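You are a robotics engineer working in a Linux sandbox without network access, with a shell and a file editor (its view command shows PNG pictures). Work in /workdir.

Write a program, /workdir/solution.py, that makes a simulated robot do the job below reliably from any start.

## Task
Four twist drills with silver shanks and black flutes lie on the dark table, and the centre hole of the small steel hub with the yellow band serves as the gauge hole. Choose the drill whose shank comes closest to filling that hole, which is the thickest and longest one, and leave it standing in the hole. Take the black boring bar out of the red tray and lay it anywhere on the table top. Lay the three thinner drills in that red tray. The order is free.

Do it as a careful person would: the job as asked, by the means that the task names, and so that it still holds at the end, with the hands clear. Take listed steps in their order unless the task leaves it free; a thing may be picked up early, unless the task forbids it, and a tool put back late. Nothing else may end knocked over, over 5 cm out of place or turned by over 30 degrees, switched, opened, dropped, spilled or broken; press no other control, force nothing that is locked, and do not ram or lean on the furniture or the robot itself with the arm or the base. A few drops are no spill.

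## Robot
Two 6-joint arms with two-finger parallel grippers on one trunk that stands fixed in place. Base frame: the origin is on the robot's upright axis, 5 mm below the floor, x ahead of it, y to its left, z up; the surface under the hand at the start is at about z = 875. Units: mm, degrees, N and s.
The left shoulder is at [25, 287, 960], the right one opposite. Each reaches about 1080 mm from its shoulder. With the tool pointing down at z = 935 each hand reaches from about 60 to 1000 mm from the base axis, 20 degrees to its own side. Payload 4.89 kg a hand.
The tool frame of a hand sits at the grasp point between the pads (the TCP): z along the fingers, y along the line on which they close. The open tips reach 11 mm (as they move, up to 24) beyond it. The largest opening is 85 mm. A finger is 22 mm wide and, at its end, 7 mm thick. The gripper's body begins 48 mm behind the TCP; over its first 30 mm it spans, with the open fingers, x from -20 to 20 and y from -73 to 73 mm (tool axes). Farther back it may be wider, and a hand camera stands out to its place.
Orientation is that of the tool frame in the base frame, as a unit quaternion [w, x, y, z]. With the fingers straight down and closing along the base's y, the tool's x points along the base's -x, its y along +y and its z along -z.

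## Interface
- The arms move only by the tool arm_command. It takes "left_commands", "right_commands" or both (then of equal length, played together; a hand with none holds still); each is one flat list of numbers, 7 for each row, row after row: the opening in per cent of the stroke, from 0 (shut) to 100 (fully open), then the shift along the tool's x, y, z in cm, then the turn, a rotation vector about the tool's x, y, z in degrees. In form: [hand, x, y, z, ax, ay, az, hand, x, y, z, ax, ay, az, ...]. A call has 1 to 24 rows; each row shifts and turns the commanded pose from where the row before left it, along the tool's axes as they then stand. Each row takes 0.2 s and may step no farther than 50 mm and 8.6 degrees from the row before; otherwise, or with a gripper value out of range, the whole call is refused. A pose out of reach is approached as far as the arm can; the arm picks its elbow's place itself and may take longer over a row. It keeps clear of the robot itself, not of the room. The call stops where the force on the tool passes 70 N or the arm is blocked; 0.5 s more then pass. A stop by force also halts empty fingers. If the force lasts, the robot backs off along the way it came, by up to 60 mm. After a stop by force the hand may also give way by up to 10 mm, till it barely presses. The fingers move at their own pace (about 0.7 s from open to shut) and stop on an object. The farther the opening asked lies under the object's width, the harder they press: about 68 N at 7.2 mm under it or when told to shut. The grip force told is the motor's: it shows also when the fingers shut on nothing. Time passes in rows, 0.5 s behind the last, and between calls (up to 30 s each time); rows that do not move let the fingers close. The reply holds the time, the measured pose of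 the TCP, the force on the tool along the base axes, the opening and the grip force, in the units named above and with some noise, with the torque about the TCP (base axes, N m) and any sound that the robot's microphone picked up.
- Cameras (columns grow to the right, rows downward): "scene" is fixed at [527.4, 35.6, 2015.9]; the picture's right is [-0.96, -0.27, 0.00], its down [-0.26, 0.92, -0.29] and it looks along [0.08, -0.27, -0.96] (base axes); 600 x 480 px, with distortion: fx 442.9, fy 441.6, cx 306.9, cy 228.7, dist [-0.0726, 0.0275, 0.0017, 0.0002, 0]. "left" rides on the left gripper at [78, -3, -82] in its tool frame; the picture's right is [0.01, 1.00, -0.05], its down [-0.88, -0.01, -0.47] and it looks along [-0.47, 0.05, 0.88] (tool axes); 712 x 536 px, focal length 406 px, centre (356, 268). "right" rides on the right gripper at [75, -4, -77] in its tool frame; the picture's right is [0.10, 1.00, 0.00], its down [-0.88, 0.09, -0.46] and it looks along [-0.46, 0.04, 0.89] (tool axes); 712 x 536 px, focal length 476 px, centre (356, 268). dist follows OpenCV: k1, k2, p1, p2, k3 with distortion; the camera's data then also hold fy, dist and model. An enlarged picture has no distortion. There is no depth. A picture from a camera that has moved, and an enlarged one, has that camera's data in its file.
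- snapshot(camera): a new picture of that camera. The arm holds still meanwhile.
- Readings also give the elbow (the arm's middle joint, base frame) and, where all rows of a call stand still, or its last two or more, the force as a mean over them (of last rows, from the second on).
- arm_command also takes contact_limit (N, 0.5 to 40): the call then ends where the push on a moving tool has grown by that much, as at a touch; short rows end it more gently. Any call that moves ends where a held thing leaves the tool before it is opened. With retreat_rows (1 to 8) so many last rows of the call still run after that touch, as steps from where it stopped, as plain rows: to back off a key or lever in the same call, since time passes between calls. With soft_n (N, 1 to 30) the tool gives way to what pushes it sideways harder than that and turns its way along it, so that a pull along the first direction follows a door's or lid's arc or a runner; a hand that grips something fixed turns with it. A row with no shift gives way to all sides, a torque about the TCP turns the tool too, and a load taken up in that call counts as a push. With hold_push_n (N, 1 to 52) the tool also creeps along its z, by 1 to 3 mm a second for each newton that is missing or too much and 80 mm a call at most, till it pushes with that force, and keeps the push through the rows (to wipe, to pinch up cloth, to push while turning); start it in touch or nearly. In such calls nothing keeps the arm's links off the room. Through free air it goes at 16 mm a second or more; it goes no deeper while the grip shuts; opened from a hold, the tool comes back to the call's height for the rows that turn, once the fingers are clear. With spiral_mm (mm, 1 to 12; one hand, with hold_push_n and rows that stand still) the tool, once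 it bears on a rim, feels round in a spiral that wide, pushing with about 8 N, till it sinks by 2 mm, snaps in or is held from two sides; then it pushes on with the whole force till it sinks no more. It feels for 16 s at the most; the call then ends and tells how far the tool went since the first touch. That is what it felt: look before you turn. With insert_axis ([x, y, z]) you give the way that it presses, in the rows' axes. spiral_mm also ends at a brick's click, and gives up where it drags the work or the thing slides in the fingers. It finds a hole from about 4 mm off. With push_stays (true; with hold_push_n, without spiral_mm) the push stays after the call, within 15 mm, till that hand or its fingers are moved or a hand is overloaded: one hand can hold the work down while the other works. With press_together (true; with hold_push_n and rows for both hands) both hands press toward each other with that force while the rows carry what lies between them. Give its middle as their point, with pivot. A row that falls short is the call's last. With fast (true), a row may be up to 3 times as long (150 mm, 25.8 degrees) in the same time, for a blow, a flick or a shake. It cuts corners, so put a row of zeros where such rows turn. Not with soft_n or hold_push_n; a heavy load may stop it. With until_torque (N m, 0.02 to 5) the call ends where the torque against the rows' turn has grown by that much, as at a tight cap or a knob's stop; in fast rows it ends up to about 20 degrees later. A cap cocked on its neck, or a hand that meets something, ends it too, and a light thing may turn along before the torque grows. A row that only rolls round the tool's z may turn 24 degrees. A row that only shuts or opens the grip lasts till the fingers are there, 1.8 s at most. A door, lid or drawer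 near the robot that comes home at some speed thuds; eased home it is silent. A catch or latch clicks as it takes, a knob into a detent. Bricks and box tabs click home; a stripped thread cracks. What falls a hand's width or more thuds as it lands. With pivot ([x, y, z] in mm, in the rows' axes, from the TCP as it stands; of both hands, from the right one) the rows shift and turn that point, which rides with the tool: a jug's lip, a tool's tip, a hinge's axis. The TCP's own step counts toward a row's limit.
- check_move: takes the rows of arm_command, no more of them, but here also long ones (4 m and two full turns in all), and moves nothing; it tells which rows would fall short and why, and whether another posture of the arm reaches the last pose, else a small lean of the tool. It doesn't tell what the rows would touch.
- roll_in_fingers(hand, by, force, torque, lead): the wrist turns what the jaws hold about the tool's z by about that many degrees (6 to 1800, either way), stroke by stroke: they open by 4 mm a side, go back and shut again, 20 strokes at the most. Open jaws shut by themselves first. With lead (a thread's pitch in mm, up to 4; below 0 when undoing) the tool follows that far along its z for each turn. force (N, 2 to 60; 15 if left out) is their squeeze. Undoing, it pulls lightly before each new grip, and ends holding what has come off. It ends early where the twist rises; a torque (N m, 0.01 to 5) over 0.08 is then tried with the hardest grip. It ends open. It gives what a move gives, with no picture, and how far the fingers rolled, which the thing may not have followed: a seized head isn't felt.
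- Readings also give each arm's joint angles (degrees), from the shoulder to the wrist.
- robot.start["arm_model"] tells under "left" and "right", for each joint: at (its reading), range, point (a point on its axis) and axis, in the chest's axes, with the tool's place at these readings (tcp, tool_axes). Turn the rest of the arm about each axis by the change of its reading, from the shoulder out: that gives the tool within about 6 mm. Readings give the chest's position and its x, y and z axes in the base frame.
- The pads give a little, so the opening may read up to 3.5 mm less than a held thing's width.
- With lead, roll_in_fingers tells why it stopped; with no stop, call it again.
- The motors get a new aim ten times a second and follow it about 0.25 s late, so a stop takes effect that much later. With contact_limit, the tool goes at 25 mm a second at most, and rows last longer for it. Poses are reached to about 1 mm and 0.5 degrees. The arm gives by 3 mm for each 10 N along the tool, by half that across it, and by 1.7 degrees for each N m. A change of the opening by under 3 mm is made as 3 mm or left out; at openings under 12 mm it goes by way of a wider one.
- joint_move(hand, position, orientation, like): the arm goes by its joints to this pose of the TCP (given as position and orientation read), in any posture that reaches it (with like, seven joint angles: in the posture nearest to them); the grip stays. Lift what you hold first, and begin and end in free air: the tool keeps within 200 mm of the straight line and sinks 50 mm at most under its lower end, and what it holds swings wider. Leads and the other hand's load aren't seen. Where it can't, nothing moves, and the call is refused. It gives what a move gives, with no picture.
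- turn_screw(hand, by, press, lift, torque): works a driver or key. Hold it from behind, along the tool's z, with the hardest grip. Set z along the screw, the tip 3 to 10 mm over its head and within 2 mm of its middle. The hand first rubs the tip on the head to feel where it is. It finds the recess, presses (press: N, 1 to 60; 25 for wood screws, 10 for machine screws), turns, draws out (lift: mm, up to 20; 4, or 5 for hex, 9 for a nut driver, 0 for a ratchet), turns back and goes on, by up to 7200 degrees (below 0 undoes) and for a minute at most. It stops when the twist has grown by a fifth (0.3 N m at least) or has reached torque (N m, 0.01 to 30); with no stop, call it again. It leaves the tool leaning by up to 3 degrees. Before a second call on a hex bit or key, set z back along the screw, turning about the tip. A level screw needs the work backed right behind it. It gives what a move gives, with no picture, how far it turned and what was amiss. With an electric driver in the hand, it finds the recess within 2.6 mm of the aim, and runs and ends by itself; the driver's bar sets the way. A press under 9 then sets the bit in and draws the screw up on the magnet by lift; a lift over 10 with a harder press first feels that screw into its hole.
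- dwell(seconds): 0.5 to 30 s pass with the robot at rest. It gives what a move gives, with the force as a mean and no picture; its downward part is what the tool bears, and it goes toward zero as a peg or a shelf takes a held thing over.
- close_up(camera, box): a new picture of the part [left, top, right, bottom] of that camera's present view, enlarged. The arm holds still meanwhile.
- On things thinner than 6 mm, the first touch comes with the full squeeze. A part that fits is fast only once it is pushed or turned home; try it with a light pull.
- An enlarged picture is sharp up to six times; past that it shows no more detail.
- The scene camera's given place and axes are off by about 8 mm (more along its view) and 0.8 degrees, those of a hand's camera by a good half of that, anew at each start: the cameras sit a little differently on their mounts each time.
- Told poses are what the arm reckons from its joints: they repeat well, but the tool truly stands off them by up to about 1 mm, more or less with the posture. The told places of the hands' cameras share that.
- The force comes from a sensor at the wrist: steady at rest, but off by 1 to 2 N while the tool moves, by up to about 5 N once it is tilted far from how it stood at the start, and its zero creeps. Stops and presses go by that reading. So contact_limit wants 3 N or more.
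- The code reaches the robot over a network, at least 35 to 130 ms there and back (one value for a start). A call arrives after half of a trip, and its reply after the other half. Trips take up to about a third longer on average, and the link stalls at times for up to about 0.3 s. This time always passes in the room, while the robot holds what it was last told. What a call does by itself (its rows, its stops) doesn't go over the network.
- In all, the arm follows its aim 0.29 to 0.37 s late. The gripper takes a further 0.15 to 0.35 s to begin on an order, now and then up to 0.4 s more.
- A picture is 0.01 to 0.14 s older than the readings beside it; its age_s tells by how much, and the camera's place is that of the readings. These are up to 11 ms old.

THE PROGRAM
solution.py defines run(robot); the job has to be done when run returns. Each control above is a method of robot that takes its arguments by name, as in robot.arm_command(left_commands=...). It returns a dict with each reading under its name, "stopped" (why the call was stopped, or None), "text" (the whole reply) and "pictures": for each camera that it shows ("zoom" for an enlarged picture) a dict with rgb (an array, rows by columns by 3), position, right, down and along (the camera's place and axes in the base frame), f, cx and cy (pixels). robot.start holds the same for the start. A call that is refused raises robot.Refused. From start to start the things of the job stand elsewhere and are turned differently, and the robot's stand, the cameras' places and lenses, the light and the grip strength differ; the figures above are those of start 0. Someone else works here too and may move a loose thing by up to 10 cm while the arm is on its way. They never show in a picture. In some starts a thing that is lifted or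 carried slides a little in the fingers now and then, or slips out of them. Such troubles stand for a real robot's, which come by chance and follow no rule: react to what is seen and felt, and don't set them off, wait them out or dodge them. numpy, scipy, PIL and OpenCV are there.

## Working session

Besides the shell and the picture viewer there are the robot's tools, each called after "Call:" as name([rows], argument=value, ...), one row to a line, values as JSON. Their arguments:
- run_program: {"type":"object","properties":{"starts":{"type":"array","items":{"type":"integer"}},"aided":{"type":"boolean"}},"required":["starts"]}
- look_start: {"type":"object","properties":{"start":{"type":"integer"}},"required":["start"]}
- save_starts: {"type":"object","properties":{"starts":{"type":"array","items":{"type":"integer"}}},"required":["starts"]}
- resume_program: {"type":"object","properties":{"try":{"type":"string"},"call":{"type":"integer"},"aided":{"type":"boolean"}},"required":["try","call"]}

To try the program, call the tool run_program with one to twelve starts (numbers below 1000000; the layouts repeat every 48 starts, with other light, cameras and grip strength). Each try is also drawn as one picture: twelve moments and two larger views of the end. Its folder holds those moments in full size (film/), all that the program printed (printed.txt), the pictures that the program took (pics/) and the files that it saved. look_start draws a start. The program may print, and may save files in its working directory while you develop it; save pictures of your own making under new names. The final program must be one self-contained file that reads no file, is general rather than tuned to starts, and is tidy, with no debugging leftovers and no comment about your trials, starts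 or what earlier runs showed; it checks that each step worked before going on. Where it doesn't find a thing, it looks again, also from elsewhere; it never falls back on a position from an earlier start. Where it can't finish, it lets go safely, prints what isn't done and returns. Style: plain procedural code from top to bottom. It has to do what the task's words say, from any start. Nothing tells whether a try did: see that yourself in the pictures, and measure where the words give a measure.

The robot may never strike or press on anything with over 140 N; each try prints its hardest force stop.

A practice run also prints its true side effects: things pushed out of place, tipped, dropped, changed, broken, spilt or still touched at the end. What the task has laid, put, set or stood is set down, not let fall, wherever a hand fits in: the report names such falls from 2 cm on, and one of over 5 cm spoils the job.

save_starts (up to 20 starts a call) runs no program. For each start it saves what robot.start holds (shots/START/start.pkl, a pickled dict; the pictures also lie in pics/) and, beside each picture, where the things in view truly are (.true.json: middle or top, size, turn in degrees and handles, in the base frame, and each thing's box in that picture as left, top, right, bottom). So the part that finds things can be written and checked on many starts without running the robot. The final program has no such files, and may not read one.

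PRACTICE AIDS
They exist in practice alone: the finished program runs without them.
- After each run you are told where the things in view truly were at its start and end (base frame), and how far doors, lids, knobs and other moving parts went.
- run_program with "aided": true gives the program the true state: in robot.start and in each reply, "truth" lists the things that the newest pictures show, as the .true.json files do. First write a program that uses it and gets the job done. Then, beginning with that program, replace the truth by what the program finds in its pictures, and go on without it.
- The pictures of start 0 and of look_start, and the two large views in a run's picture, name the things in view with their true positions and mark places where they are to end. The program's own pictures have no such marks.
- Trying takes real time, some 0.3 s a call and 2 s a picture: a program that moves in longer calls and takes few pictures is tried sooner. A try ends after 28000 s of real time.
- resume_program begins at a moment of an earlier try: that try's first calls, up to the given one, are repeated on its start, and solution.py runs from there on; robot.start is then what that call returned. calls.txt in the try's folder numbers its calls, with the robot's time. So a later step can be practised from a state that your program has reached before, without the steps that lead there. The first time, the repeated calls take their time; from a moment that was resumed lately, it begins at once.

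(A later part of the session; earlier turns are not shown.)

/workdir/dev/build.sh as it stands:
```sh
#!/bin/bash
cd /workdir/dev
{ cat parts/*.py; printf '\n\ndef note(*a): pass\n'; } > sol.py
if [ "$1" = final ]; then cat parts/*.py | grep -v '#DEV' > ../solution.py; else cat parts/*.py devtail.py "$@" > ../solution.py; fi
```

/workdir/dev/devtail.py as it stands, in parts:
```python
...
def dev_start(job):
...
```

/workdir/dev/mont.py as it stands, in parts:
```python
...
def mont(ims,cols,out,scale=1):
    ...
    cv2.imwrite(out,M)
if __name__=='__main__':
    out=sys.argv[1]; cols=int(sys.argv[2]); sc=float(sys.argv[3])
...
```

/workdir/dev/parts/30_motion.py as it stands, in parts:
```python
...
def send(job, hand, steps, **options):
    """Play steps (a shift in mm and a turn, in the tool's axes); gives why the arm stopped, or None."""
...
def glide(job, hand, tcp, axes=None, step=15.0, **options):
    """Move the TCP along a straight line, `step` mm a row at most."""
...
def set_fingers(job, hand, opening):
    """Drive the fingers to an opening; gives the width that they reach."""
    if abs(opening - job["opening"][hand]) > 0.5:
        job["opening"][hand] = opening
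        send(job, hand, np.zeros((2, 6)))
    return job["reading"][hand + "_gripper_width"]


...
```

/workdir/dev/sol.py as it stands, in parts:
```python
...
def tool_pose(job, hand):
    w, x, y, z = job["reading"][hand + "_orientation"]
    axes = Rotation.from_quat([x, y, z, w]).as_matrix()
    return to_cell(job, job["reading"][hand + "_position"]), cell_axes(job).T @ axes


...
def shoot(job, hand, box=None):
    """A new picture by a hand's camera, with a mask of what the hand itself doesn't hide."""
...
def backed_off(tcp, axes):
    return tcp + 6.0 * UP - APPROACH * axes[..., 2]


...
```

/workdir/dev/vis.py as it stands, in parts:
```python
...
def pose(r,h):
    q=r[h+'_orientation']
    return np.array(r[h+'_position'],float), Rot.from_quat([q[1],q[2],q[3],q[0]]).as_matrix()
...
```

Call:
run_program(starts=[0,1], aided=true)

```text
start 0: the program crashed; ended at 302 s after 145 calls; force stops 0; side effects: none; picture: runs/009_start0/film.png
truly, at the start (base frame, mm): boring bar middle [726.0, 80.0, 970.0], turned -51.0 degrees; bay 7 table top [748.0, -357.0, 875.0], turned -139.0 degrees; twist drill middle [538.0, 39.0, 880.0], turned -120.0 degrees; red tool tray top [779.0, 20.0, 960.0], turned -49.0 degrees; twist drill middle [623.0, 13.0, 879.0], turned 23.0 degrees; twist drill middle [675.0, -51.0, 878.0], turned -122.0 degrees; twist drill middle [684.0, -139.0, 882.0], turned -137.0 degrees; hub bore top [602.0, -342.0, 885.0], turned 143.0 degrees; leak master hub middle [602.0, -342.0, 897.0], turned 121.0 degrees; carrier casting middle [751.0, -418.0, 896.0], turned -26.0 degrees; red tool tray middle [779.0, 20.0, 970.0], turned -49.0 degrees; job card middle [774.0, 148.0, 1425.0], turned -49.0 degrees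; carrier casting middle [937.0, -584.0, 896.0], turned -126.0 degrees; mill 6 main switch middle [928.0, -664.0, 1305.0], turned to 90.0 degrees (shut 0.0, open 90.0)
truly, at the end (base frame, mm): boring bar middle [516.0, -134.0, 885.0], turned -42.0 degrees; bay 7 table top [748.0, -357.0, 875.0], turned -139.0 degrees; twist drill middle [714.0, 97.0, 965.0], turned 170.0 degrees; red tool tray top [779.0, 20.0, 960.0], turned -49.0 degrees; twist drill middle [791.0, 3.0, 964.0], turned -10.0 degrees; twist drill middle [746.0, 59.0, 963.0], turned 170.0 degrees; twist drill middle [697.0, -230.0, 882.0], turned -136.0 degrees; hub bore top [602.0, -342.0, 885.0], turned 143.0 degrees; leak master hub middle [602.0, -342.0, 897.0], turned 121.0 degrees; carrier casting middle [751.0, -418.0, 896.0], turned -26.0 degrees; carrier casting middle [937.0, -584.0, 896.0], turned -126.0 degrees; red tool tray middle [779.0, 20.0, 970.0], turned -49.0 degrees; mill 6 main switch middle [928.0, -664.0, 1305.0], turned to 90.0 degrees (shut 0.0, open 90.0)
truly, parts that move: mill 6 main switch turns from 0 (shut) to 90 (open) degrees: 90 at the start, 90 to 90 on the way, 90 at the end
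The left arm was stopped on its way: stopped in row 17 (left hand): the held thing left the tool; the commanded pose is now the measured one
The boring bar has slipped out of the fingers.
The left arm was stopped on its way: stopped in row 9 (left hand): the held thing left the tool; the commanded pose is now the measured one
The thick drill has slipped out of the fingers.
The thick drill has slipped out of the fingers.
Traceback (most recent call last):
  File "solution.py", line 1356, in run
    work(job)
    ~~~~^^^^^
  File "solution.py", line 1327, in work
    search(job)
    ~~~~~~^^^^^
  File "solution.py", line 960, in search
    shots += look_round(job, hand, stray=50.0)
             ~~~~~~~~~~^^^^^^^^^^^^^^^^^^^^^^^
  File "solution.py", line 887, in look_round
    shots.append(shoot(job, hand))
                 ~~~~~^^^^^^^^^^^
  File "solution.py", line 1394, in shoot
    note(job, 'shot', hand, *[f"{t['name'][:4]}{t['size'][0]:.0f}{to_cell(job, t['centre']).round()}y{wrapped(t['yaw'] - job['yaw']):.0f}t{t['tilt']}" for t in T or [] if 'centre' in t and job['doubt'] == 0 and job['rods']])
                                                ~^^^^^^^^
KeyError: 'size'

start 1: the program ran to its end; ended at 503 s after 241 calls; force stops 0; side effects: none; picture: runs/009_start1/film.png
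truly, at the start (base frame, mm): boring bar middle [783.0, 135.0, 973.0], turned -50.0 degrees; bay 7 table top [811.0, -303.0, 878.0], turned -138.0 degrees; twist drill middle [582.0, 36.0, 883.0], turned 34.0 degrees; red tool tray top [836.0, 75.0, 963.0], turned -48.0 degrees; twist drill middle [703.0, 84.0, 883.0], turned 39.0 degrees; twist drill middle [737.0, 54.0, 882.0], turned 47.0 degrees; twist drill middle [645.0, -122.0, 885.0], turned -77.0 degrees; hub bore top [834.0, -118.0, 888.0], turned -145.0 degrees; red tool tray middle [836.0, 75.0, 973.0], turned -48.0 degrees; job card middle [831.0, 204.0, 1428.0], turned -48.0 degrees; leak master hub middle [834.0, -118.0, 900.0], turned -167.0 degrees
truly, at the end (base frame, mm): boring bar middle [485.0, -147.0, 888.0], turned -48.0 degrees; bay 7 table top [811.0, -303.0, 878.0], turned -138.0 degrees; twist drill middle [783.0, 131.0, 968.0], turned -8.0 degrees; red tool tray top [837.0, 75.0, 963.0], turned -48.0 degrees; twist drill middle [866.0, 38.0, 968.0], turned -9.0 degrees; twist drill middle [818.0, 93.0, 967.0], turned -9.0 degrees; twist drill middle [700.0, -148.0, 885.0], turned -80.0 degrees; hub bore top [834.0, -118.0, 888.0], turned -145.0 degrees
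Not in its place: thick drill
t 503 real 729 [0, 0, 0, 5, 0]
```

```bash
cd /workdir; wc -l solution.py; sed -n '/stock/,$p' runs/009_start0/log.txt | sed 's/; the commanded pose is now the measured one//' | cut -c1-330 | head -150
```

```text
1398 solution.py
[25] 47.3 stock [array([ 309., -308.,    0.])] [ 156.  -370.5    0. ] {'boring bar': {'centre': array([-78. ,   2. ,  94.6]), 'axis': array([-1.  ,  0.03,  0.  ]), 'score': np.float32(0.76385856)}, 'second drill': {'centre': array([ -96.95, -118.69,    4.25]), 'axis': array([0.31, 0.95, 0.  ]), 'score': np.float32(0.9430804)}, '
[25] 47.3 plan boring bar ('left', array([ 11.52, 180.  ,  15.  ,  12.  ]), True)
[26] 70.7     left 13  [   6.82 -112.9   227.58] F [1.5, -0.3, 0.9] w 42.4  
[27] 73.9     left 13  [-108.39   -1.67  169.88] F [1.1, -0.1, 0.8] w 42.4  
[28] 73.9 shot left bori198[-80.  -0.  95.]y-2t0 twis124[-172. -169.    5.]y-71t0 twis112[ -97. -122.    4.]y72t0 twis100[ -15. -124.    3.]y-73t0 twis148[  58. -175.    7.]y-88t0 red 414[-0.  1. 95.]y0t0 job 190[-101.   81.  550.]y0t90
[28] 73.9 check boring bar {'centre': array([-70.14,  -2.28,  94.6 ]), 'axis': array([-1.  ,  0.09,  0.  ]), 'score': np.float32(0.58014625)} {'centre': array([-78. ,   2. ,  94.6]), 'axis': array([-1.  ,  0.03,  0.  ]), 'score': np.float32(0.76385856)}
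[29] 76.2     left 7 {'contact_limit': 8.0} [-92.23  -2.55 142.48] F [1.3, -0.2, 0.4] w 42.4  
[30] 78.1     left 6 {'contact_limit': 8.0} [-86.68  -1.79 113.38] F [1.2, 0.1, 0.5] w 42.4  
[31] 80.4     left 12 {'contact_limit': 5.0} [-86.74  -2.01 109.38] F [1.6, -0.1, 1.2] w 42.4 stopped in row 9 (left hand): the force on the tool changed by as much as was asked; the commanded pose now lies on the row's line, as far along as the tool got 
[31] 80.4 touch -0.0368467593071955
[32] 81.2     left 1  [-85.42  -1.7  112.68] F [1.9, 0.1, 0.3] w 42.4  
[33] 82.9     left 2  [-85.42  -1.7  112.78] F [0.5, 0.7, 0.9] w 19.6  
[33] 82.9 width boring bar [ 11.52 180.    15.    12.  ] 19.6
[34] 84.0     left 2  [-86.2   -1.68 115.68] F [1.6, 0.4, -4.8] w 19.6  
[35] 85.8     left 6  [-100.58   -3.79  173.38] F [1.0, -0.1, -5.1] w 19.6  
[35] 85.8 lay boring bar [ -60. -410.    0.  180.]
[36] 89.7     left 20  [ -70.28 -364.02   93.18] F [1.4, -0.2, 0.4] w 0.0 stopped in row 17 (left hand): the held thing left the tool ['heard: thud']
[36] 89.7 lay boring bar [-105. -330.    0.   60.]
[36] 89.7 lay boring bar [-105. -290.    0.   60.]
[37] 92.8     left 12  [ -35.47 -349.43  241.48] F [-0.5, -0.6, -0.1] w 0.0  
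[38] 94.8     left 2  [ -35.47 -349.43  241.48] F [-0.4, -0.4, -0.3] w 85.2  
[39] 94.8 shot left bori198[ -56. -299.   10.]y7t0 twis124[-172. -169.    5.]y-71t0 twis112[ -97. -122.    4.]y72t0 twis100[ -15. -124.    3.]y-73t0 twis148[  58. -175.    7.]y-88t0 leak70[ 158. -370.   22.]y170t0 red 414[-0.  1. 95.]y0t0 carr190[ 313. -307.   21.]y23t0
[40] 98.0     left 12  [ -34.91 -224.47  192.58] F [0.7, -0.6, 0.6] w 85.2  
[41] 98.0 shot left bori198[ -56. -299.   10.]y7t0 twis124[-172. -169.    5.]y-71t0 twis112[ -97. -122.    4.]y72t0 twis100[ -15. -124.    3.]y-73t0 twis148[  58. -175.    7.]y-88t0 red 414[-0.  1. 95.]y0t0 leak70[ 158. -370.   22.]y170t0 carr190[ 313. -307.   21.]y23t0
[42] 102.5     left 19  [ -54.92 -276.83  176.08] F [1.9, 0.9, -1.3] w 85.2  
[43] 102.5 shot left bori198[ -56. -299.   10.]y7t0 twis124[-172. -169.    5.]y-71t0 twis112[ -97. -122.    4.]y72t0 twis100[ -15. -124.    3.]y-73t0 twis148[  58. -175.    7.]y-88t0 leak70[ 158. -370.   22.]y170t0 red 414[-0.  1. 95.]y0t0 carr190[ 313. -307.   21.]y23t0
[44] 105.0     left 9  [-37.02 -98.92 244.08] F [1.1, 0.8, -0.7] w 85.2  
[45] 105.0 shot left bori198[ -56. -299.   10.]y7t0 twis124[-172. -169.    5.]y-71t0 twis112[ -97. -122.    4.]y72t0 twis100[ -15. -124.    3.]y-73t0 twis148[  58. -175.    7.]y-88t0 red 414[-0.  1. 95.]y0t0 job 190[-101.   81.  550.]y0t90 leak70[ 158. -370.   22.]y170t0
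[46] 107.6     left 9  [  91.65 -254.83  177.68] F [2.2, 1.2, -0.7] w 85.2  
[47] 107.6 shot left bori198[ -56. -299.   10.]y7t0 twis124[-172. -169.    5.]y-71t0 twis112[ -97. -122.    4.]y72t0 twis100[ -15. -124.    3.]y-73t0 twis148[  58. -175.    7.]y-88t0 leak70[ 158. -370.   22.]y170t0 carr190[ 313. -307.   21.]y23t0 red 414[-0.  1. 95.]y0t0
[48] 111.3     left 15  [ 179.97 -299.46  178.68] F [0.9, -0.6, 1.8] w 85.2  
[49] 111.3 shot left bori198[ -56. -299.   10.]y7t0 twis124[-172. -169.    5.]y-71t0 twis112[ -97. -122.    4.]y72t0 twis100[ -15. -124.    3.]y-73t0 twis148[  58. -175.    7.]y-88t0 leak70[ 158. -370.   22.]y170t0 carr190[ 313. -307.   21.]y23t0 red 414[-0.  1. 95.]y0t0 carr190[ 560. -275.   21.]y-77t0
[49] 111.3 check second drill {'centre': array([ -96.95, -118.69,    4.25]), 'axis': array([0.33, 0.95, 0.  ]), 'score': np.float32(0.85837126)} {'centre': array([ -96.95, -118.69,    4.25]), 'axis': array([0.31, 0.95, 0.  ]), 'score': np.float32(0.9430804)}
[49] 111.3 check thick drill {'centre': array([  58., -174.,    7.]), 'axis': array([ 0.03, -1.  ,  0.  ]), 'score': np.float32(0.9534842)} {'centre': array([  58., -174.,    7.]), 'axis': array([ 0.03, -1.  ,  0.  ]), 'score': np.float32(0.9135091)}
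[49] 111.3 check third drill {'centre': array([-174.31, -168.05,    5.25]), 'axis': array([ 0.36, -0.93,  0.  ]), 'score': np.float32(0.83703375)} {'centre': array([-174.31, -168.05,    5.25]), 'axis': array([ 0.34, -0.94,  0.  ]), 'score': np.float32(0.7739961)}
[49] 111.3 check thin drill {'centre': array([ -14.62, -125.1 ,    3.25]), 'axis': array([ 0.29, -0.96,  0.  ]), 'score': np.float32(0.83339334)} {'centre': array([ -14.62, -125.1 ,    3.25]), 'axis': array([ 0.29, -0.96,  0.  ]), 'score': np.float32(0.8383783)}
[49] 111.3 seek ('boring bar',) 85.0 [[0.15]
 [0.13]]
[49] 111.3 seek ('boring bar',) 0.0 [[0.67]
 [0.15]]
[49] 111.3 stock [array([ 309., -308.,    0.])] [ 156. -371.    0.] {'second drill': {'centre': array([ -96.95, -118.69,    4.25]), 'axis': array([0.33, 0.95, 0.  ]), 'score': np.float32(0.85837126)}, 'thick drill': {'centre': array([  58., -174.,    7.]), 'axis': array([ 0.03, -1.  ,  0.  ]), 'score': np.float32(0.9534842)}, 't
[49] 111.3 plan thin drill ('left', array([-22., 180.,  30.,   0.]), True)
[50] 118.8     left 13  [ -11.8  -134.74   79.98] F [2.4, 0.9, -1.8] w 24.4  
[51] 118.8 shot left bori198[ -56. -299.   10.]y7t0 twis124[-172. -169.    5.]y-71t0 twis112[ -97. -122.    4.]y72t0 twis100[ -15. -124.    3.]y-73t0 twis148[  58. -175.    7.]y-88t0 red 414[-0.  1. 95.]y0t0 leak70[ 158. -370.   22.]y170t0 carr190[ 313. -307.   21.]y23t0
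[51] 118.8 check thin drill {'centre': array([ -15.5 , -122.23,    3.25]), 'axis': array([ 0.29, -0.96,  0.  ]), 'score': np.float32(0.83048475)} {'centre': array([ -14.62, -125.1 ,    3.25]), 'axis': array([ 0.29, -0.96,  0.  ]), 'score': np.float32(0.83339334)}
[52] 121.0     left 7 {'contact_limit': 8.0} [ -17.26 -117.06   55.28] F [2.4, 1.5, -1.3] w 24.4  
[53] 122.9     left 6 {'contact_limit': 8.0} [ -20.45 -105.45   30.58] F [1.7, 1.3, -2.0] w 24.4  
[54] 125.3     left 13 {'contact_limit': 5.0} [ -20.22 -104.72   26.68] F [2.0, 1.2, -1.6] w 24.4 stopped in row 9 (left hand): the force on the tool changed by as much as was asked; the commanded pose now lies on the row's line, as far along as the tool got 
[54] 125.3 touch 0.3045511243321286
[55] 126.2     left 1  [ -20.69 -106.03   27.78] F [1.7, 0.7, -1.9] w 24.4  
[56] 127.8     left 2  [ -20.69 -106.03   27.88] F [2.3, 0.9, -1.6] w 8.4  
[56] 127.8 width thin drill [-22. 180.  30.   0.] 8.4
[57] 128.9     left 2  [ -21.19 -104.93   33.18] F [2.2, 1.3, -2.5] w 8.4  
[58] 130.7     left 6  [ -12.28 -131.02   81.68] F [2.1, 1.4, -2.6] w 8.4  
[58] 130.7 lay thin drill [-50.   2.  85. 220.]
[59] 136.3     left 24  [-36.72  14.11 167.28] F [2.8, 0.2, -0.2] w 8.4  
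[60] 136.3 shot left bori198[ -56. -299.   10.]y7t0 twis124[-172. -169.    5.]y-71t0 twis112[ -97. -122.    4.]y72t0 twis100[-52.   2. 143.]y-140t5 twis148[  58. -175.    7.]y-88t0 red 414[-0.  1. 95.]y0t0 job 190[-101.   81.  550.]y0t90
[61] 139.2     left 11 {'contact_limit': 8.0} [-35.83  13.46 116.88] F [3.1, 0.2, -0.3] w 8.4  
[62] 141.3     left 13 {'contact_limit': 5.0} [-36.47  12.57 112.98] F [3.2, 0.7, 1.2] w 8.4 stopped in row 8 (left hand): the force on the tool changed by as much as was asked; the commanded pose now lies on the row's line, as far along as the tool got 
[62] 141.3 touch 0.4983838636223936
[63] 142.8     left 2  [-36.29  13.07 112.98] F [3.1, 0.8, -0.3] w 18.4  
[64] 144.7     left 6  [-35.89  13.39 167.38] F [2.9, 0.5, -0.7] w 18.4  
[65] 144.7 shot left bori198[ -56. -299.   10.]y7t0 twis124[-172. -169.    5.]y-71t0 twis112[ -97. -122.    4.]y72t0 twis100[-52.   1.  88.]y-141t0 twis148[  58. -175.    7.]y-88t0 red 414[-0.  1. 95.]y0t0 job 190[-101.   81.  550.]y0t90
[65] 144.7 check thin drill {'centre': array([-48.47,   3.29,  88.25]), 'axis': array([-0.78, -0.63,  0.  ]), 'score': np.float32(0.70404863)} {'centre': array([-50.  ,   2.  ,  88.25]), 'axis': array([-0.77, -0.64,  0.  ])}
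[65] 144.7 plan second drill ('left', array([-24.64,   0.  ,  30.  ,   0.  ]), True)
[66] 149.1     left 14  [-115.3  -171.9    81.18] F [2.6, 1.0, -0.8] w 26.4  
[67] 149.1 shot left bori198[ -56. -299.   10.]y7t0 twis124[-172. -169.    5.]y-71t0 twis112[ -97. -122.    4.]y72t0 twis100[-52.   1.  88.]y-141t0 twis148[  58. -175.    7.]y-88t0 red 414[-0.  1. 95.]y0t0 leak70[ 158. -370.   22.]y170t0
[67] 149.1 check second drill {'centre': array([ -95.97, -115.85,    4.25]), 'axis': array([0.28, 0.96, 0.  ]), 'score': np.float32(0.9034675)} {'centre': array([ -96.95, -118.69,    4.25]), 'axis': array([0.33, 0.95, 0.  ]), 'score': np.float32(0.85837126)}
[68] 151.4     left 7 {'contact_limit': 8.0} [-107.55 -156.52   55.18] F [2.6, 1.2, -0.6] w 26.4  
[69] 153.2     left 6 {'contact_limit': 8.0} [-104.02 -143.71   29.88] F [2.4, 1.3, -0.6] w 26.4  
[70] 155.5     left 12 {'contact_limit': 5.0} [-103.93 -143.92   26.38] F [3.4, 1.0, -0.1] w 26.4 stopped in row 9 (left hand): the force on the tool changed by as much as was asked; the commanded pose now lies on the row's line, as far along as the tool got 
[70] 155.5 touch 0.11462840030771204
[71] 156.4     left 1  [-103.93 -143.92   27.28] F [2.8, 1.2, -1.1] w 26.4  
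[72] 158.1     left 2  [-103.87 -143.84   27.38] F [3.3, 1.8, -0.9] w 10.4  
[72] 158.1 width second drill [-24.64   0.    30.     0.  ] 10.4
[73] 159.3     left 3  [-104.25 -144.44   33.88] F [3.0, 0.9, -1.6] w 10.4  
[74] 161.4     left 6  [-111.8  -170.29   81.28] F [4.0, 1.1, -1.7] w 10.4  
[74] 161.4 lay second drill [25.  2. 85. 40.]
[75] 166.1     left 20  [  2.07 -17.32 167.18] F [2.1, 0.2, -1.0] w 10.4  
[76] 166.1 shot left bori198[ -56. -299.   10.]y7t0 twis124[-172. -169.    5.]y-71t0 twis112[ 20.  -2. 144.]y39t2 twis100[-52.   1.  88.]y-141t0 twis148[  58. -175.    7.]y-88t0 red 414[-0.  1. 95.]y0t0 job 190[-101.   81.  550.]y0t90 leak70[ 158. -370.   22.]y170t0 carr190[ 313. -307.   21.]y23t0
[77] 169.0     left 11 {'contact_limit': 8.0} [  2.33 -17.01 116.08] F [3.1, 1.0, 0.0] w 10.4  
[78] 171.7     left 12 {'contact_limit': 5.0} [  2.75 -16.84 112.58] F [3.3, 0.9, 0.0] w 10.4 stopped in row 11 (left hand): the force on the tool changed by as much as was asked; the commanded pose now lies on the row's line, as far along as the tool got 
[78] 171.7 touch 0.07201335430977451
[79] 173.2     left 2  [  2.75 -16.84 112.58] F [3.4, 1.0, -0.6] w 20.8  
[80] 175.0     left 6  [  2.25 -16.81 167.18] F [2.7, 0.9, -0.6] w 20.8  
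[81] 175.0 shot left bori198[ -56. -299.   10.]y7t0 twis124[-172. -169.    5.]y-71t0 twis112[20. -1. 89.]y39t0 twis100[-52.   1.  88.]y-141t0 twis148[  58. -175.    7.]y-88t0 red 414[-0.  1. 95.]y0t0 job 190[-101.   81.  550.]y0t90 leak70[ 158. -370.   22.]y170t0 carr190[ 313. -307.   21.]y23t0
[81] 175.0 check second drill {'centre': array([23.47,  0.71, 89.25]), 'axis': array([0.77, 0.64, 0.  ]), 'score': np.float32(0.8015019)} {'centre': array([25.  ,  2.  , 89.25]), 'axis': array([0.77, 0.64, 0.  ])}
[81] 175.0 plan third drill ('left', array([-27.28, 180.  ,  15.  ,   0.  ]), True)
[82] 180.1     left 19  [-177.53 -159.47   86.18] F [1.6, 1.1, -0.8] w 28.8  
[83] 180.1 shot left bori198[ -56. -299.   10.]y7t0 twis124[-172. -169.    5.]y-71t0 twis112[20. -1. 89.]y39t0 twis100[-52.   1.  88.]y-141t0 twis148[  58. -175.    7.]y-88t0 red 414[-0.  1. 95.]y0t0 leak70[ 158. -370.   22.]y170t0
[83] 180.1 check third drill {'centre': array([-174.31, -168.05,    5.25]), 'axis': array([ 0.34, -0.94,  0.  ]), 'score': np.float32(0.74769896)} {'centre': array([-174.31, -168.05,    5.25]), 'axis': array([ 0.36, -0.93,  0.  ]), 'score': np.float32(0.83703375)}
[84] 182.2     left 6 {'contact_limit': 8.0} [-180.52 -151.47   56.88] F [1.1, 1.1, -1.3] w 28.8  
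[85] 184.1     left 6 {'contact_limit': 8.0} [-182.07 -145.77   29.78] F [0.9, 0.9, -1.5] w 28.8  
[86] 185.9     left 12 {'contact_limit': 5.0} [-182.28 -145.85   26.08] F [1.1, 0.5, -0.4] w 28.8 stopped in row 7 (left hand): the force on the tool changed by as much as was asked; the commanded pose now lies on the row's line, as far along as the tool got 
[86] 185.9 touch 0.21251773392342344
[87] 186.8     left 1  [-182.06 -145.91   27.68] F [1.3, 0.7, -1.1] w 28.8  
[88] 188.5     left 2  [-182.12 -145.98   27.78] F [1.3, 0.5, -1.2] w 12.4  
[88] 188.5 width third drill [-27.28 180.    15.     0.  ] 12.4
[89] 189.6     left 2  [-182.78 -144.76   32.68] F [1.6, 0.6, -1.8] w 12.4  
[90] 191.4     left 6  [-178.09 -159.52   87.58] F [1.6, 0.8, -2.3] w 12.4  
[90] 191.4 lay third drill [-100.    2.   85.  220.]
[91] 196.7     left 23  [-82.13  18.46 166.28] F [1.4, 0.5, -1.2] w 12.4  
[92] 196.7 shot left bori198[ -56. -299.   10.]y7t0 twis124[-101.    3.  144.]y-140t1 twis112[20. -1. 89.]y39t0 twis100[-52.   1.  88.]y-141t0 twis148[  58. -175.    7.]y-88t0 red 414[-0.  1. 95.]y0t0 job 190[-101.   81.  550.]y0t90
[93] 199.4     left 10 {'contact_limit': 8.0} [-82.23  16.97 116.68] F [2.4, 0.3, -0.1] w 12.4  
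[94] 201.6     left 13 {'contact_limit': 5.0} [-81.96  17.13 112.88] F [2.1, 0.5, 0.1] w 12.4 stopped in row 8 (left hand): the force on the tool changed by as much as was asked; the commanded pose now lies on the row's line, as far along as the tool got 
[94] 201.6 touch 0.5662004289516744
[95] 203.1     left 2  [-81.96  17.13 112.78] F [1.3, 0.8, -0.1] w 22.0  
[96] 204.9     left 6  [-81.73  16.79 167.58] F [1.7, 0.4, -0.5] w 22.0  
[97] 204.9 shot left bori198[ -56. -299.   10.]y7t0 twis124[-101.    2.   90.]y-141t0 twis112[20. -1. 89.]y39t0 twis100[-52.   1.  88.]y-141t0 twis148[  58. -175.    7.]y-88t0 red 414[-0.  1. 95.]y0t0 job 190[-101.   81.  550.]y0t90
[97] 204.9 check third drill {'centre': array([-96.94,   4.57,  90.25]), 'axis': array([-0.78, -0.63,  0.  ]), 'score': np.float32(0.68940115)} {'centre': array([-100.  ,    2.  ,   90.25]), 'axis': array([-0.77, -0.64,  0.  ])}
[97] 204.9 plan thick drill ('left', array([ 12.,   0., -50.,   0.]), True)
[98] 210.5     left 20  [-502.69 -175.66  375.88] F [0.3, 0.7, -0.9] w 32.0  
[99] 215.2     left 20  [  59.78 -238.65   65.18] F [3.7, 2.3, -2.0] w 32.0  
[100] 215.2 shot left bori198[ -56. -299.   10.]y7t0 twis124[-101.    2.   90.]y-141t0 twis112[20. -1. 89.]y39t0 twis100[-52.   1.  88.]y-141t0 twis148[  58. -175.    7.]y-88t0 leak70[ 158. -370.   22.]y170t0 red 414[-0.  1. 95.]y0t0 carr190[ 313. -307.   21.]y23t0
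[100] 215.2 check thick drill {'centre': array([  56.97, -173.04,    7.  ]), 'axis': array([ 0.03, -1.  ,  0.  ]), 'score': np.float32(1.0418246)} {'centre': array([  58., -174.,    7.]), 'axis': array([ 0.03, -1.  ,  0.  ]), 'score': np.float32(0.9534842)}
[101] 217.5     left 7 {'contact_limit': 8.0} [  58.79 -214.4    47.38] F [3.0, 1.7, -2.1] w 32.0  
[102] 219.3     left 6 {'contact_limit': 8.0} [  57.55 -195.35   27.88] F [4.0, 1.6, -1.7] w 32.0  
[103] 221.6     left 13 {'contact_limit': 5.0} [  57.36 -195.58   23.78] F [3.3, 1.5, -1.5] w 32.0 stopped in row 9 (left hand): the force on the tool changed by as much as was asked; the commanded pose now lies on the row's line, as far along as the tool got 
[103] 221.6 touch 0.2245448187685426
[104] 222.5     left 1  [  57.65 -195.7    25.48] F [3.5, 1.7, -2.7] w 32.0  
[105] 224.1     left 2  [  57.65 -195.7    25.58] F [3.5, 1.7, -2.5] w 16.8  
[105] 224.1 width thick drill [ 12.   0. -50.   0.] 16.8
[106] 225.2     left 2  [  57.2  -195.44   29.78] F [3.6, 1.5, -4.3] w 16.8  
[107] 227.1     left 6  [  59.93 -237.86   66.58] F [4.2, 1.3, -4.5] w 16.8  
[108] 229.4     left 15  [ 112.33 -223.27  113.78] F [3.0, 1.2, -1.4] w 0.0 stopped in row 9 (left hand): the held thing left the tool 
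[109] 233.5     left 17  [-106.   -380.86  241.68] F [-0.5, -0.1, -0.7] w 0.0  
[110] 235.3     left 2  [-105.85 -380.85  241.58] F [-0.3, -0.1, -0.8] w 85.2  
[111] 235.3 shot left bori198[ -56. -299.   10.]y7t0 twis124[-101.    2.   90.]y-141t0 twis112[20. -1. 89.]y39t0 twis100[-52.   1.  88.]y-141t0 twis148[ 134. -204.    7.]y-87t120 leak70[ 158. -370.   22.]y170t0 red 414[-0.  1. 95.]y0t0
[112] 237.9     left 9  [-105.18 -256.52  192.98] F [0.9, -0.2, -0.2] w 85.2  
[113] 237.9 shot left bori198[ -56. -299.   10.]y7t0 twis124[-101.    2.   90.]y-141t0 twis112[20. -1. 89.]y39t0 twis100[-52.   1.  88.]y-141t0 twis148[ 134. -204.    7.]y-87t120 red 414[-0.  1. 95.]y0t0 leak70[ 158. -370.   22.]y170t0
[114] 242.5     left 19  [ -32.53 -248.47  176.58] F [1.3, 1.1, -1.5] w 85.2  
[115] 242.5 shot left bori198[ -56. -299.   10.]y7t0 twis124[-101.    2.   90.]y-141t0 twis112[20. -1. 89.]y39t0 twis100[-52.   1.  88.]y-141t0 twis148[ 134. -204.    7.]y-87t120 red 414[-0.  1. 95.]y0t0 leak70[ 158. -370.   22.]y170t0 carr190[ 313. -307.   21.]y23t0
[116] 245.4     left 11  [ -72.3  -104.11  243.88] F [1.6, 0.4, -0.8] w 85.2  
[117] 245.4 shot left bori198[ -56. -299.   10.]y7t0 twis124[-101.    2.   90.]y-141t0 twis112[20. -1. 89.]y39t0 twis100[-52.   1.  88.]y-141t0 twis148[ 134. -204.    7.]y-87t120 red 414[-0.  1. 95.]y0t0 job 190[-101.   81.  550.]y0t90 leak70[ 158. -370.   22.]y170t0
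[118] 247.9     left 9  [  57.36 -244.35  176.28] F [2.1, 1.2, -0.9] w 85.2  
[119] 247.9 shot left bori198[ -56. -299.   10.]y7t0 twis124[-101.    2.   90.]y-141t0 twis112[20. -1. 89.]y39t0 twis100[-52.   1.  88.]y-141t0 twis148[ 134. -204.    7.]y-87t120 leak70[ 158. -370.   22.]y170t0 red 414[-0.  1. 95.]y0t0 carr190[ 313. -307.   21.]y23t0
[120] 252.7     left 20  [ 169.1  -305.    238.08] F [2.2, 0.0, 0.7] w 85.2  
[121] 252.7 shot left bori198[ -56. -299.   10.]y7t0 twis124[-101.    2.   90.]y-141t0 twis112[20. -1. 89.]y39t0 twis100[-52.   1.  88.]y-141t0 twis148[ 134. -204.    7.]y-87t120 leak70[ 158. -370.   22.]y170t0 carr190[ 313. -307.   21.]y23t0 red 414[-0.  1. 95.]y0t0 carr190[ 560. -275.   21.]y-77t0
[121] 252.7 check boring bar {'centre': array([ -53.72, -299.65,    9.6 ]), 'axis': array([-0.99, -0.14,  0.  ]), 'score': np.float32(0.7337695)} {'centre': array([ -52.58, -300.48,    9.6 ]), 'axis': array([-0.99, -0.16,  0.  ]), 'score': np.float32(0.67401814)}
[121] 252.7 check thin drill {'centre': array([-51.43,   2.17,  88.25]), 'axis': array([-0.75, -0.66,  0.  ]), 'score': np.float32(0.72213924)} {'centre': array([-48.47,   3.29,  88.25]), 'axis': array([-0.78, -0.63,  0.  ]), 'score': np.float32(0.70404863)}
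[121] 252.7 check second drill {'centre': array([23.59,  2.12, 89.25]), 'axis': array([0.78, 0.63, 0.  ]), 'score': np.float32(0.6682569)} {'centre': array([23.47,  0.71, 89.25]), 'axis': array([0.77, 0.64, 0.  ]), 'score': np.float32(0.8015019)}
[121] 252.7 check third drill {'centre': array([-101.3 ,    3.61,   90.25]), 'axis': array([-0.75, -0.66,  0.  ]), 'score': np.float32(0.6784469)} {'centre': array([-96.94,   4.57,  90.25]), 'axis': array([-0.78, -0.63,  0.  ]), 'score': np.float32(0.68940115)}
[121] 252.7 seek ('thick drill',) 0.0 [[1.08]
 [0.14]]
[121] 252.7 stock [array([ 309., -308.,    0.])] [ 156. -370.    0.] {'boring bar': {'centre': array([ -53.72, -299.65,    9.6 ]), 'axis': array([-0.99, -0.14,  0.  ]), 'score': np.float32(0.7337695)}, 'thin drill': {'centre': array([-51.43,   2.17,  88.25]), 'axis': array([-0.75, -0.66,  0.  ]), 'score': np.float32(0.72213924)}
[121] 252.7 plan thick drill ('right', array([ 12.,   0., -40.,   0.]), True)
[122] 259.7     left 13  [-180.12  -40.91  410.48] F [1.4, 0.9, -0.1] w 85.2  
[123] 263.9     left 13  [-582.38 -156.22  362.68] F [0.7, 0.5, -0.3] w 85.2  
[124] 268.5     right 20  [ 135.64 -259.15   74.88] F [0.1, -1.3, 1.8] w 32.4  
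[125] 268.5 shot right bori198[ -56. -299.   10.]y7t0 twis124[-101.    2.   90.]y-141t0 twis112[20. -1. 89.]y39t0 twis100[-52.   1.  88.]y-141t0 twis148[ 134. -204.    7.]y-87t120 leak70[ 158. -370.   22.]y170t0 carr190[ 313. -307.   21.]y23t0 red 414[-0.  1. 95.]y0t0 carr190[ 560. -275.   21.]y-77t0
```

```bash
cd /workdir; cat > dev/lg.sh <<'EOF'
#!/bin/bash
# lg.sh RUN FROM TO : compact log
awk -v a=${2:-0} -v b=${3:-9999} '/^\[[0-9]/{n=substr($1,2)+0} n>=a && n<=b' /workdir/runs/$1/log.txt | sed 's/; the commanded pose.*//; s/stopped in row/@/; s/: the force on the tool changed by as much as was asked/ touch/; s/([a-z]* hand)//; s/array//g; s/np.float32//g; s/contact_limit/cl/; s/  */ /g' | cut -c1-${W:-200}
EOF
chmod +x dev/lg.sh; dev/lg.sh 009_start0 126 134 | grep -v shot; dev/lg.sh 009_start1 | grep -E 'plan|width|touch [-0-9N]|left the tool|heard|hub' | grep -v stock
```

```text
[126] 270.8 right 7 {'cl': 8.0} [ 136.42 -238.68 52.08] F [0.2, -1.5, 2.0] w 32.4 
[127] 272.9 right 6 {'cl': 8.0} [ 134.49 -221.94 28.78] F [0.5, -1.6, 1.9] w 32.4 
[128] 275.3 right 12 {'cl': 5.0} [ 134.57 -222.01 24.78] F [0.5, -1.2, 2.3] w 32.4 @ 9 touch
[128] 275.3 touch -0.3202547802191411
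[129] 276.1 right 1 [ 135.45 -222.37 26.88] F [0.4, -1.0, 1.7] w 32.4 
[130] 277.6 right 2 [ 135.29 -222.24 26.68] F [0.5, -1.3, 1.7] w 16.8 
[130] 277.6 width thick drill [ 12. 0. -40. 0.] 16.8
[131] 278.7 right 2 [ 135.13 -221.97 31.98] F [0.6, -1.3, -0.7] w 16.8 
[132] 280.4 right 6 [ 136.43 -256.4 73.58] F [0.2, -0.9, 1.4] w 0.0 @ 6 : the held thing left the tool
[133] 284.4 right 17 [ -92.12 -350.29 246.98] F [-0.5, -0.2, -0.6] w 0.0 
[134] 286.5 right 2 [ -92.13 -350.15 246.88] F [-0.3, 0.0, -0.2] w 85.2 
[25] 48.4 plan boring bar ('left', ([ 11.52, 180. , 15. , 12. ]), True)
[31] 83.0 touch -0.13997729412722038
[33] 86.1 width boring bar [ 11.52 180. 15. 12. ] 19.1
[39] 99.5 touch -0.09608198516345823
[42] 103.5 plan thin drill ('left', ([-41., 0., 15., 0.]), True)
[47] 115.7 touch -0.15343183659012638
[49] 118.5 width thin drill [-41. 0. 15. 0.] 8.6
[56] 134.6 touch 0.005082956404066863
[59] 138.2 plan second drill ('left', ([-24.64, 0. , 30. , 0. ]), True)
[64] 150.3 touch -0.08850213451233913
[66] 153.1 width second drill [-24.64 0. 30. 0. ] 10.5
[72] 168.0 touch -0.23111718051018215
[75] 171.6 plan third drill ('left', ([-27.28, 0. , 15. , 0. ]), True)
[80] 183.4 touch -0.09061280089654034
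[82] 186.2 width third drill [-27.28 0. 15. 0. ] 12.5
[88] 199.4 touch 0.16306989413158135
[91] 203.0 plan thick drill ('right', ([ 12., 0., -50., 0.]), True)
[97] 219.3 touch -0.5785857160515278
[99] 222.1 width thick drill [ 12. 0. -50. 0.] 16.8
[104] 234.2 hub [ 141. -131. 0.] {'name': 'thick drill', 'grip': ([ 12., 0., -50., 0.]), 'centre': ([ 0.76, 0. , 28.85]), 'axis': ([-0.64, 0. , -0.77]), 'width': 16.8}
[107] 238.0 touch 32.28552967954451
[114] 253.2 touch -0.4874697197766764
[117] 257.0 plan thick drill ('right', ([ 12., 0., -50., 0.]), True)
[122] 266.8 touch -0.478585716051505
[124] 269.6 width thick drill [ 12. 0. -50. 0.] 16.8
[129] 281.5 hub [ 142. -131. 0.] {'name': 'thick drill', 'grip': ([ 12., 0., -50., 0.]), 'centre': ([ 0.76, 0. , 28.85]), 'axis': ([-0.64, 0. , -0.77]), 'width': 16.8}
[132] 285.2 touch 33.28552967954451
[139] 300.6 touch -0.6874697197766082
[142] 304.0 plan thick drill ('right', ([ 12., 0., -30., 0.]), True)
[147] 313.8 touch -0.5055911625157812
[149] 316.6 width thick drill [ 12. 0. -30. 0.] 16.8
[159] 341.9 touch -0.22593836155567004
[175] 367.4 plan thick drill ('right', ([ 12., 0., -50., 0.]), True)
[181] 383.9 touch -0.478585716051505
[183] 386.7 width thick drill [ 12. 0. -50. 0.] 16.8
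[188] 398.8 hub [ 142.5 -131.5 0. ] {'name': 'thick drill', 'grip': ([ 12., 0., -50., 0.]), 'centre': ([ 0.76, 0. , 28.85]), 'axis': ([-0.64, 0. , -0.77]), 'width': 16.8}
[191] 402.6 touch 33.28552967954454
[198] 417.5 touch -0.3874697197766501
[214] 443.5 plan thick drill ('right', ([ 12., 0., -40., 0.]), True)
[220] 460.4 touch -0.7233853150392378
[222] 463.2 width thick drill [ 12. 0. -40. 0.] 16.8
[227] 475.2 hub [ 142. -131.5 0. ] {'name': 'thick drill', 'grip': ([ 12., 0., -40., 0.]), 'centre': ([ 3.02, 0. , 28.15]), 'axis': ([-0.77, 0. , -0.64]), 'width': 16.8}
[230] 478.9 touch 34.27228074844838
[237] 494.8 touch -0.5490250139517805
```

```bash
cd /workdir; W=420 dev/lg.sh 009_start1 100 108; cat > dev/ld.py <<'EOF'
from off import *
from sol import *
import glob,sys
def ld(run,n):
    job,s,T=pickle.load(open(f'/workdir/runs/{run}/s{int(n):03d}.pkl','rb'))
    s['rgb']=cv2.imdecode(s['rgb'],1)
    if isinstance(T,dict): T=T['things']
    return job,s,T
def gam(s): return (255*(s['rgb'][:,:,::-1]/255.)**0.7).astype(np.uint8).copy()
if __name__=='__main__':
    ims=[]
    for n in sys.argv[3:]:
        im=gam(ld(sys.argv[1],n)[1]); cv2.putText(im,n,(5,20),0,.7,(0,255,255),2); ims.append(im)
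    mont(ims,min(3,len(ims)),'/workdir/view/a.png',float(sys.argv[2]))
EOF
cd dev; python3 ld.py 009_start1 0.8 93 104 106 107 227 230 2>&1 | tail -1 || ls ../runs/009_start1
```

```text
[100] 223.5 right 3 [ 35.92 -282.56 31.17] F [2.4, 2.3, -3.1] w 16.8 
[101] 225.5 right 6 [ 72.97 -303.63 65.67] F [3.7, 2.3, -2.1] w 16.8 
[102] 229.9 right 18 [ 125.63 -243.14 123.27] F [2.7, 2.3, -3.1] w 16.8 
[103] 234.2 right 17 [ 151.26 -147.87 170.57] F [1.7, 1.9, -3.4] w 16.8 
[104] 234.2 shot right bori192[ -68. -410. 10.]y0t0 twis124[-79. -2. 90.]y40t0 twis112[46. -2. 90.]y39t0 twis100[-27. -1. 89.]y39t0 twis148[ 142. -133. 151.]y-58t91 leak70[ 141. -129. 22.]y-119t0 red 414[-1. 1. 95.]y0t0 carr172[ 349. -236. 19.]y35t0 carr172[ 560. -182. 19.]y-129t0
[104] 234.2 hub [ 141. -131. 0.] {'name': 'thick drill', 'grip': ([ 12., 0., -50., 0.]), 'centre': ([ 0.76, 0. , 28.85]), 'axis': ([-0.64, 0. , -0.77]), 'width': 16.8}
[105] 236.2 right 5 {'cl': 6.0} [ 149.62 -146.55 148.07] F [1.7, 1.8, -3.2] w 16.8 
[106] 236.2 shot right bori192[ -68. -410. 10.]y0t0 twis124[-79. -2. 90.]y40t0 twis112[46. -2. 90.]y39t0 twis100[-27. -1. 89.]y39t0 twis148[ 141. -131. 128.]y-102t90 leak70[ 141. -129. 22.]y-119t0 red 414[-1. 1. 95.]y0t0 carr172[ 349. -236. 19.]y35t0 carr172[ 560. -182. 19.]y-129t0
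[107] 238.0 right 8 {'cl': 8.0} [ 149.93 -146.96 138.87] F [2.4, 2.7, 0.7] w 16.8 @ 5 touch
[107] 238.0 touch 32.28552967954451
[108] 238.0 shot right bori192[ -68. -410. 10.]y0t0 twis124[-79. -2. 90.]y40t0 twis112[46. -2. 90.]y39t0 twis100[-27. -1. 89.]y39t0 twis148[ 141. -131. 119.]y-104t90 leak70[ 141. -129. 22.]y-119t0 red 414[-1. 1. 95.]y0t0 carr172[ 349. -236. 19.]y35t0 carr172[ 560. -182. 19.]y-129t0
FileNotFoundError: [Errno 2] No such file or directory: '/workdir/runs/009_start1/s093.pkl'
```

```bash
cd /workdir/dev; python3 ld.py 009_start1 0.85 94 104 108 227 229 231
```

```text
(no output)
```

View /workdir/view/a.png

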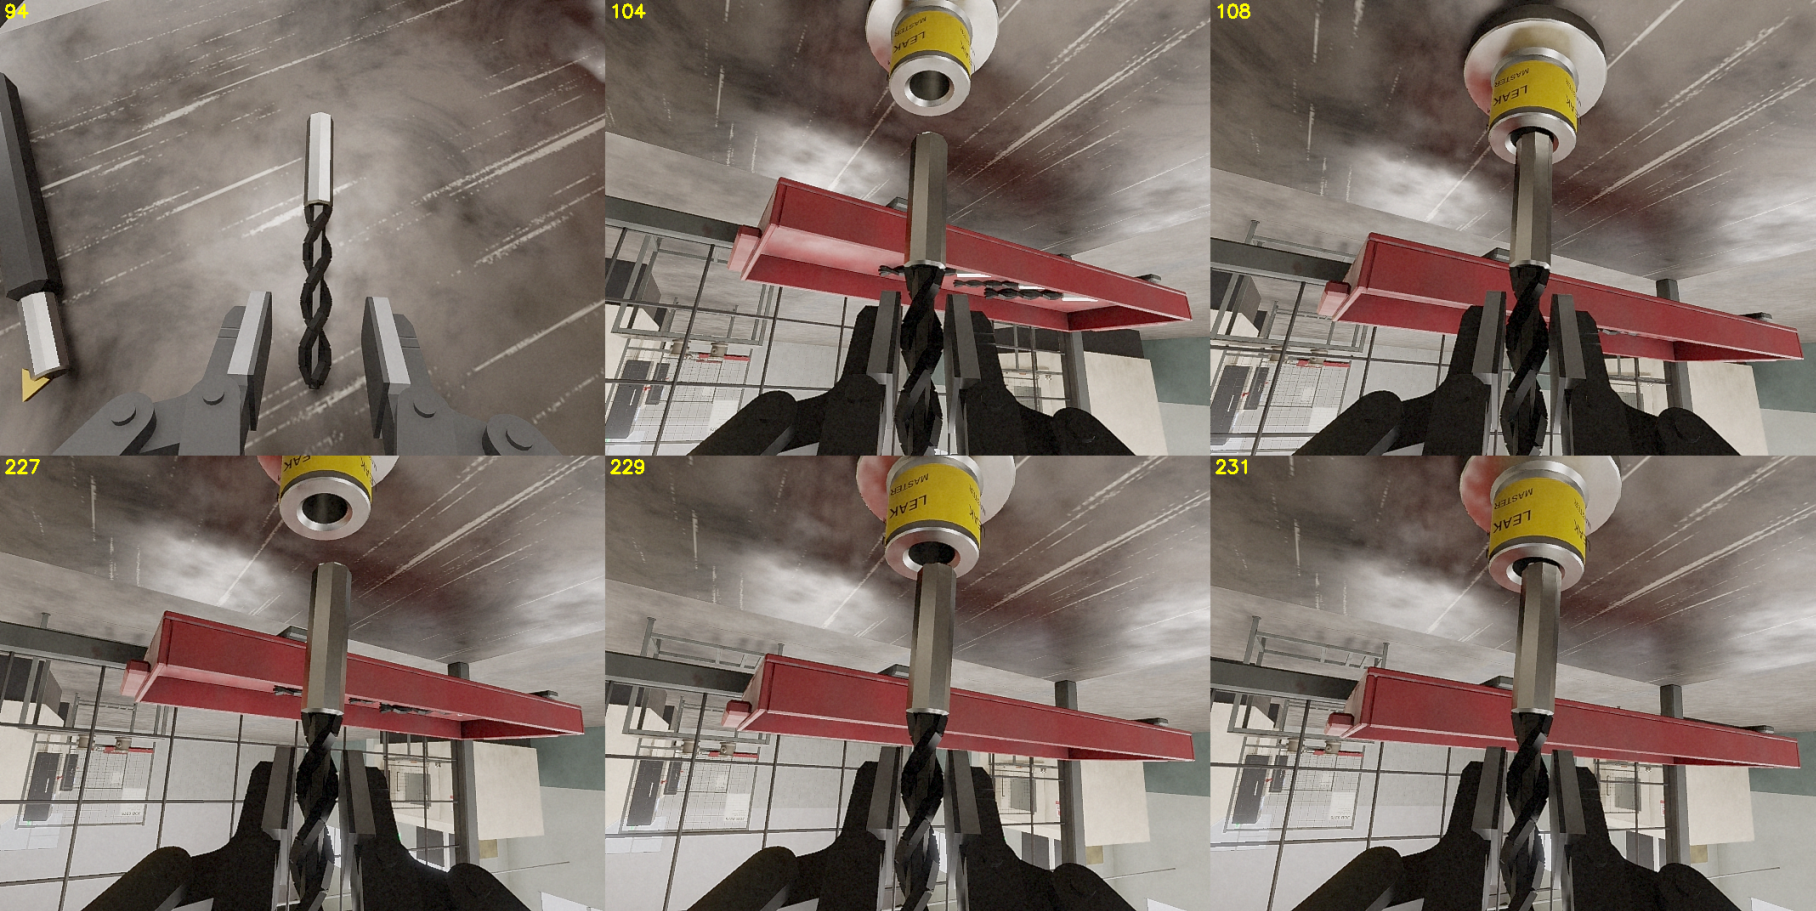

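```bash
cd /workdir/dev; cat > x1.py <<'EOF'
def restore(robot,run,n):
    import pickle
    job=pickle.load(open(f'/workdir/runs/{run}/s{n:03d}.pkl','rb'))[0]
    job['robot']=robot
    if 'left_position' in robot.start: job['reading']=robot.start
    dev_start(job); return job
def run(robot):
    job=restore(robot,'009_start1',108); hand='right'
    tcp,axes=tool_pose(job,hand)
    send(job,hand,np.zeros((2,6)),hold_push_n=8.,spiral_mm=6.,insert_axis=(-axes[2]).tolist())
    print(job['reading']['text'][:900]); print(tcp,tool_pose(job,hand)[0])
    shoot(job,hand)
    tcp,axes=tool_pose(job,hand)
    set_fingers(job,hand,50.); shoot(job,hand)
    glide(job,hand,backed_off(tcp,axes),axes,step=10.)
    shoot(job,hand)
    glide(job,hand,backed_off(tcp,axes)-60*axes[:,2]+40*axes[:,0],axes,step=10.)
    shoot(job,hand)
EOF
./build.sh x1.py
```

```text
(no output)
```

Call:
resume_program(try="009_start1", call=107, aided=true)

```text
start 1: the program ran to its end; ended at 250 s after 8 calls; force stops 0; side effects: none; picture: runs/010_start1/film.png
truly, at the start (base frame, mm): boring bar middle [783.0, 135.0, 973.0], turned -50.0 degrees; bay 7 table top [811.0, -303.0, 878.0], turned -138.0 degrees; twist drill middle [582.0, 36.0, 883.0], turned 34.0 degrees; red tool tray top [836.0, 75.0, 963.0], turned -48.0 degrees; twist drill middle [703.0, 84.0, 883.0], turned 39.0 degrees; twist drill middle [737.0, 54.0, 882.0], turned 47.0 degrees; twist drill middle [645.0, -122.0, 885.0], turned -77.0 degrees; hub bore top [834.0, -118.0, 888.0], turned -145.0 degrees; red tool tray middle [836.0, 75.0, 973.0], turned -48.0 degrees; job card middle [831.0, 204.0, 1428.0], turned -48.0 degrees; leak master hub middle [834.0, -118.0, 900.0], turned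 -167.0 degrees
truly, at the end (base frame, mm): boring bar middle [485.0, -147.0, 888.0], turned -48.0 degrees; twist drill middle [783.0, 131.0, 968.0], turned -8.0 degrees; red tool tray top [837.0, 75.0, 963.0], turned -48.0 degrees; twist drill middle [866.0, 38.0, 968.0], turned -9.0 degrees; twist drill middle [818.0, 93.0, 967.0], turned -9.0 degrees; twist drill middle [832.0, -119.0, 962.0], turned -142.0 degrees; hub bore top [833.0, -118.0, 888.0], turned -145.0 degrees; leak master hub middle [833.0, -118.0, 900.0], turned -167.0 degrees; carrier casting middle [892.0, -344.0, 897.0], turned -13.0 degrees; red tool tray middle [837.0, 75.0, 973.0], turned -48.0 degrees; carrier casting middle [1072.0, -466.0, 897.0], turned -177.0 degrees
t: 243.6
left_position: [278.8, 355.9, 1236.0]
left_orientation: [0.001, -0.175, 0.985, 0.0]
left_ft_force: [-0.6, 0.3, -0.1]
left_mean force: [-0.25, 0.22, 0.05]
left_wrist_torque: [-0.04, -0.08, 0.0]
left_gripper_width: 21.8
left_gripper_force: 0.1
left_joint angles: [-19.7, -38.1, 0.0, 100.2, 62.2, 90.0, 0.4]
left_elbow: [-184.9, 325.0, 1294.0]
right_position: [826.6, -135.9, 981.8]
right_orientation: [0.276, -0.551, 0.762, 0.2]
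right_ft_force: [1.7, 1.8, 0.8]
right_mean force: [1.85, 1.94, 1.41]
right_wrist_torque: [-0.17, 0.12, 0.13]
right_gripper_width: 16.8
right_gripper_force: 80.8
right_joint angles: [0.2, 37.9, 0.0, 75.0, 127.7, 52.6, -66.5]
right_elbow: [321.1, -412.0, 1295.1]
right joints allow a turn about the tool's z of: [240.0, -100.0]
the right tool went since the first touch: [0.3, 0.3, -35.0]
chest position: [0.1, 0.0, 960.0]
chest axes: [[1.0, 0.0, 0.0], [0.0, 1.0, 0.
[ 149.9945874  -146.88199035  138.97473717] [ 149.97753144 -146.59966236  103.87473717]
```

```bash
cd /workdir/dev; W=300 ./lg.sh 010_start1 | sed 's/bori.*twis148/twis148/; s/red.*//'; python3 ld.py 010_start1 0.75 2 6 8
```

```text
[1] 243.6 right 2 {'hold_push_n': 8.0, 'spiral_mm': 6.0, 'insert_axis': [0.6418190370392611, 0.005003953122967142, 0.7668398034447215]} [ 149.98 -146.6 103.87] F [1.7, 1.8, 0.8] w 16.8 @ 2 : it sank and bears again, or is held from two sides
[2] 243.6 shot right twis148[ 141. -131. 84.]y1t90 leak70[ 141. -130. 22.]y-119t0 
[3] 245.6 right 2 [ 149.98 -146.6 103.87] F [1.8, 1.6, -0.4] w 50.3 
[4] 245.6 shot right twis148[ 142. -131. 84.]y0t90 leak70[ 141. -130. 22.]y-119t0 
[5] 247.7 right 6 [ 167.96 -176.97 151.07] F [1.9, 1.5, -1.1] w 50.3 
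[6] 247.7 shot right twis148[ 141. -131. 84.]y-94t90 leak70[ 141. -130. 22.]y-119t0 carr172[ 349. -236. 19.]y35t0 
[7] 250.3 right 8 [ 203.08 -236.4 173.27] F [2.0, 1.9, -1.0] w 50.3 
[8] 250.3 shot right twis148[ 141. -131. 84.]y-94t90 leak70[ 141. -130. 22.]y-119t0 carr172[ 349. -236. 19.]y35t0 
```

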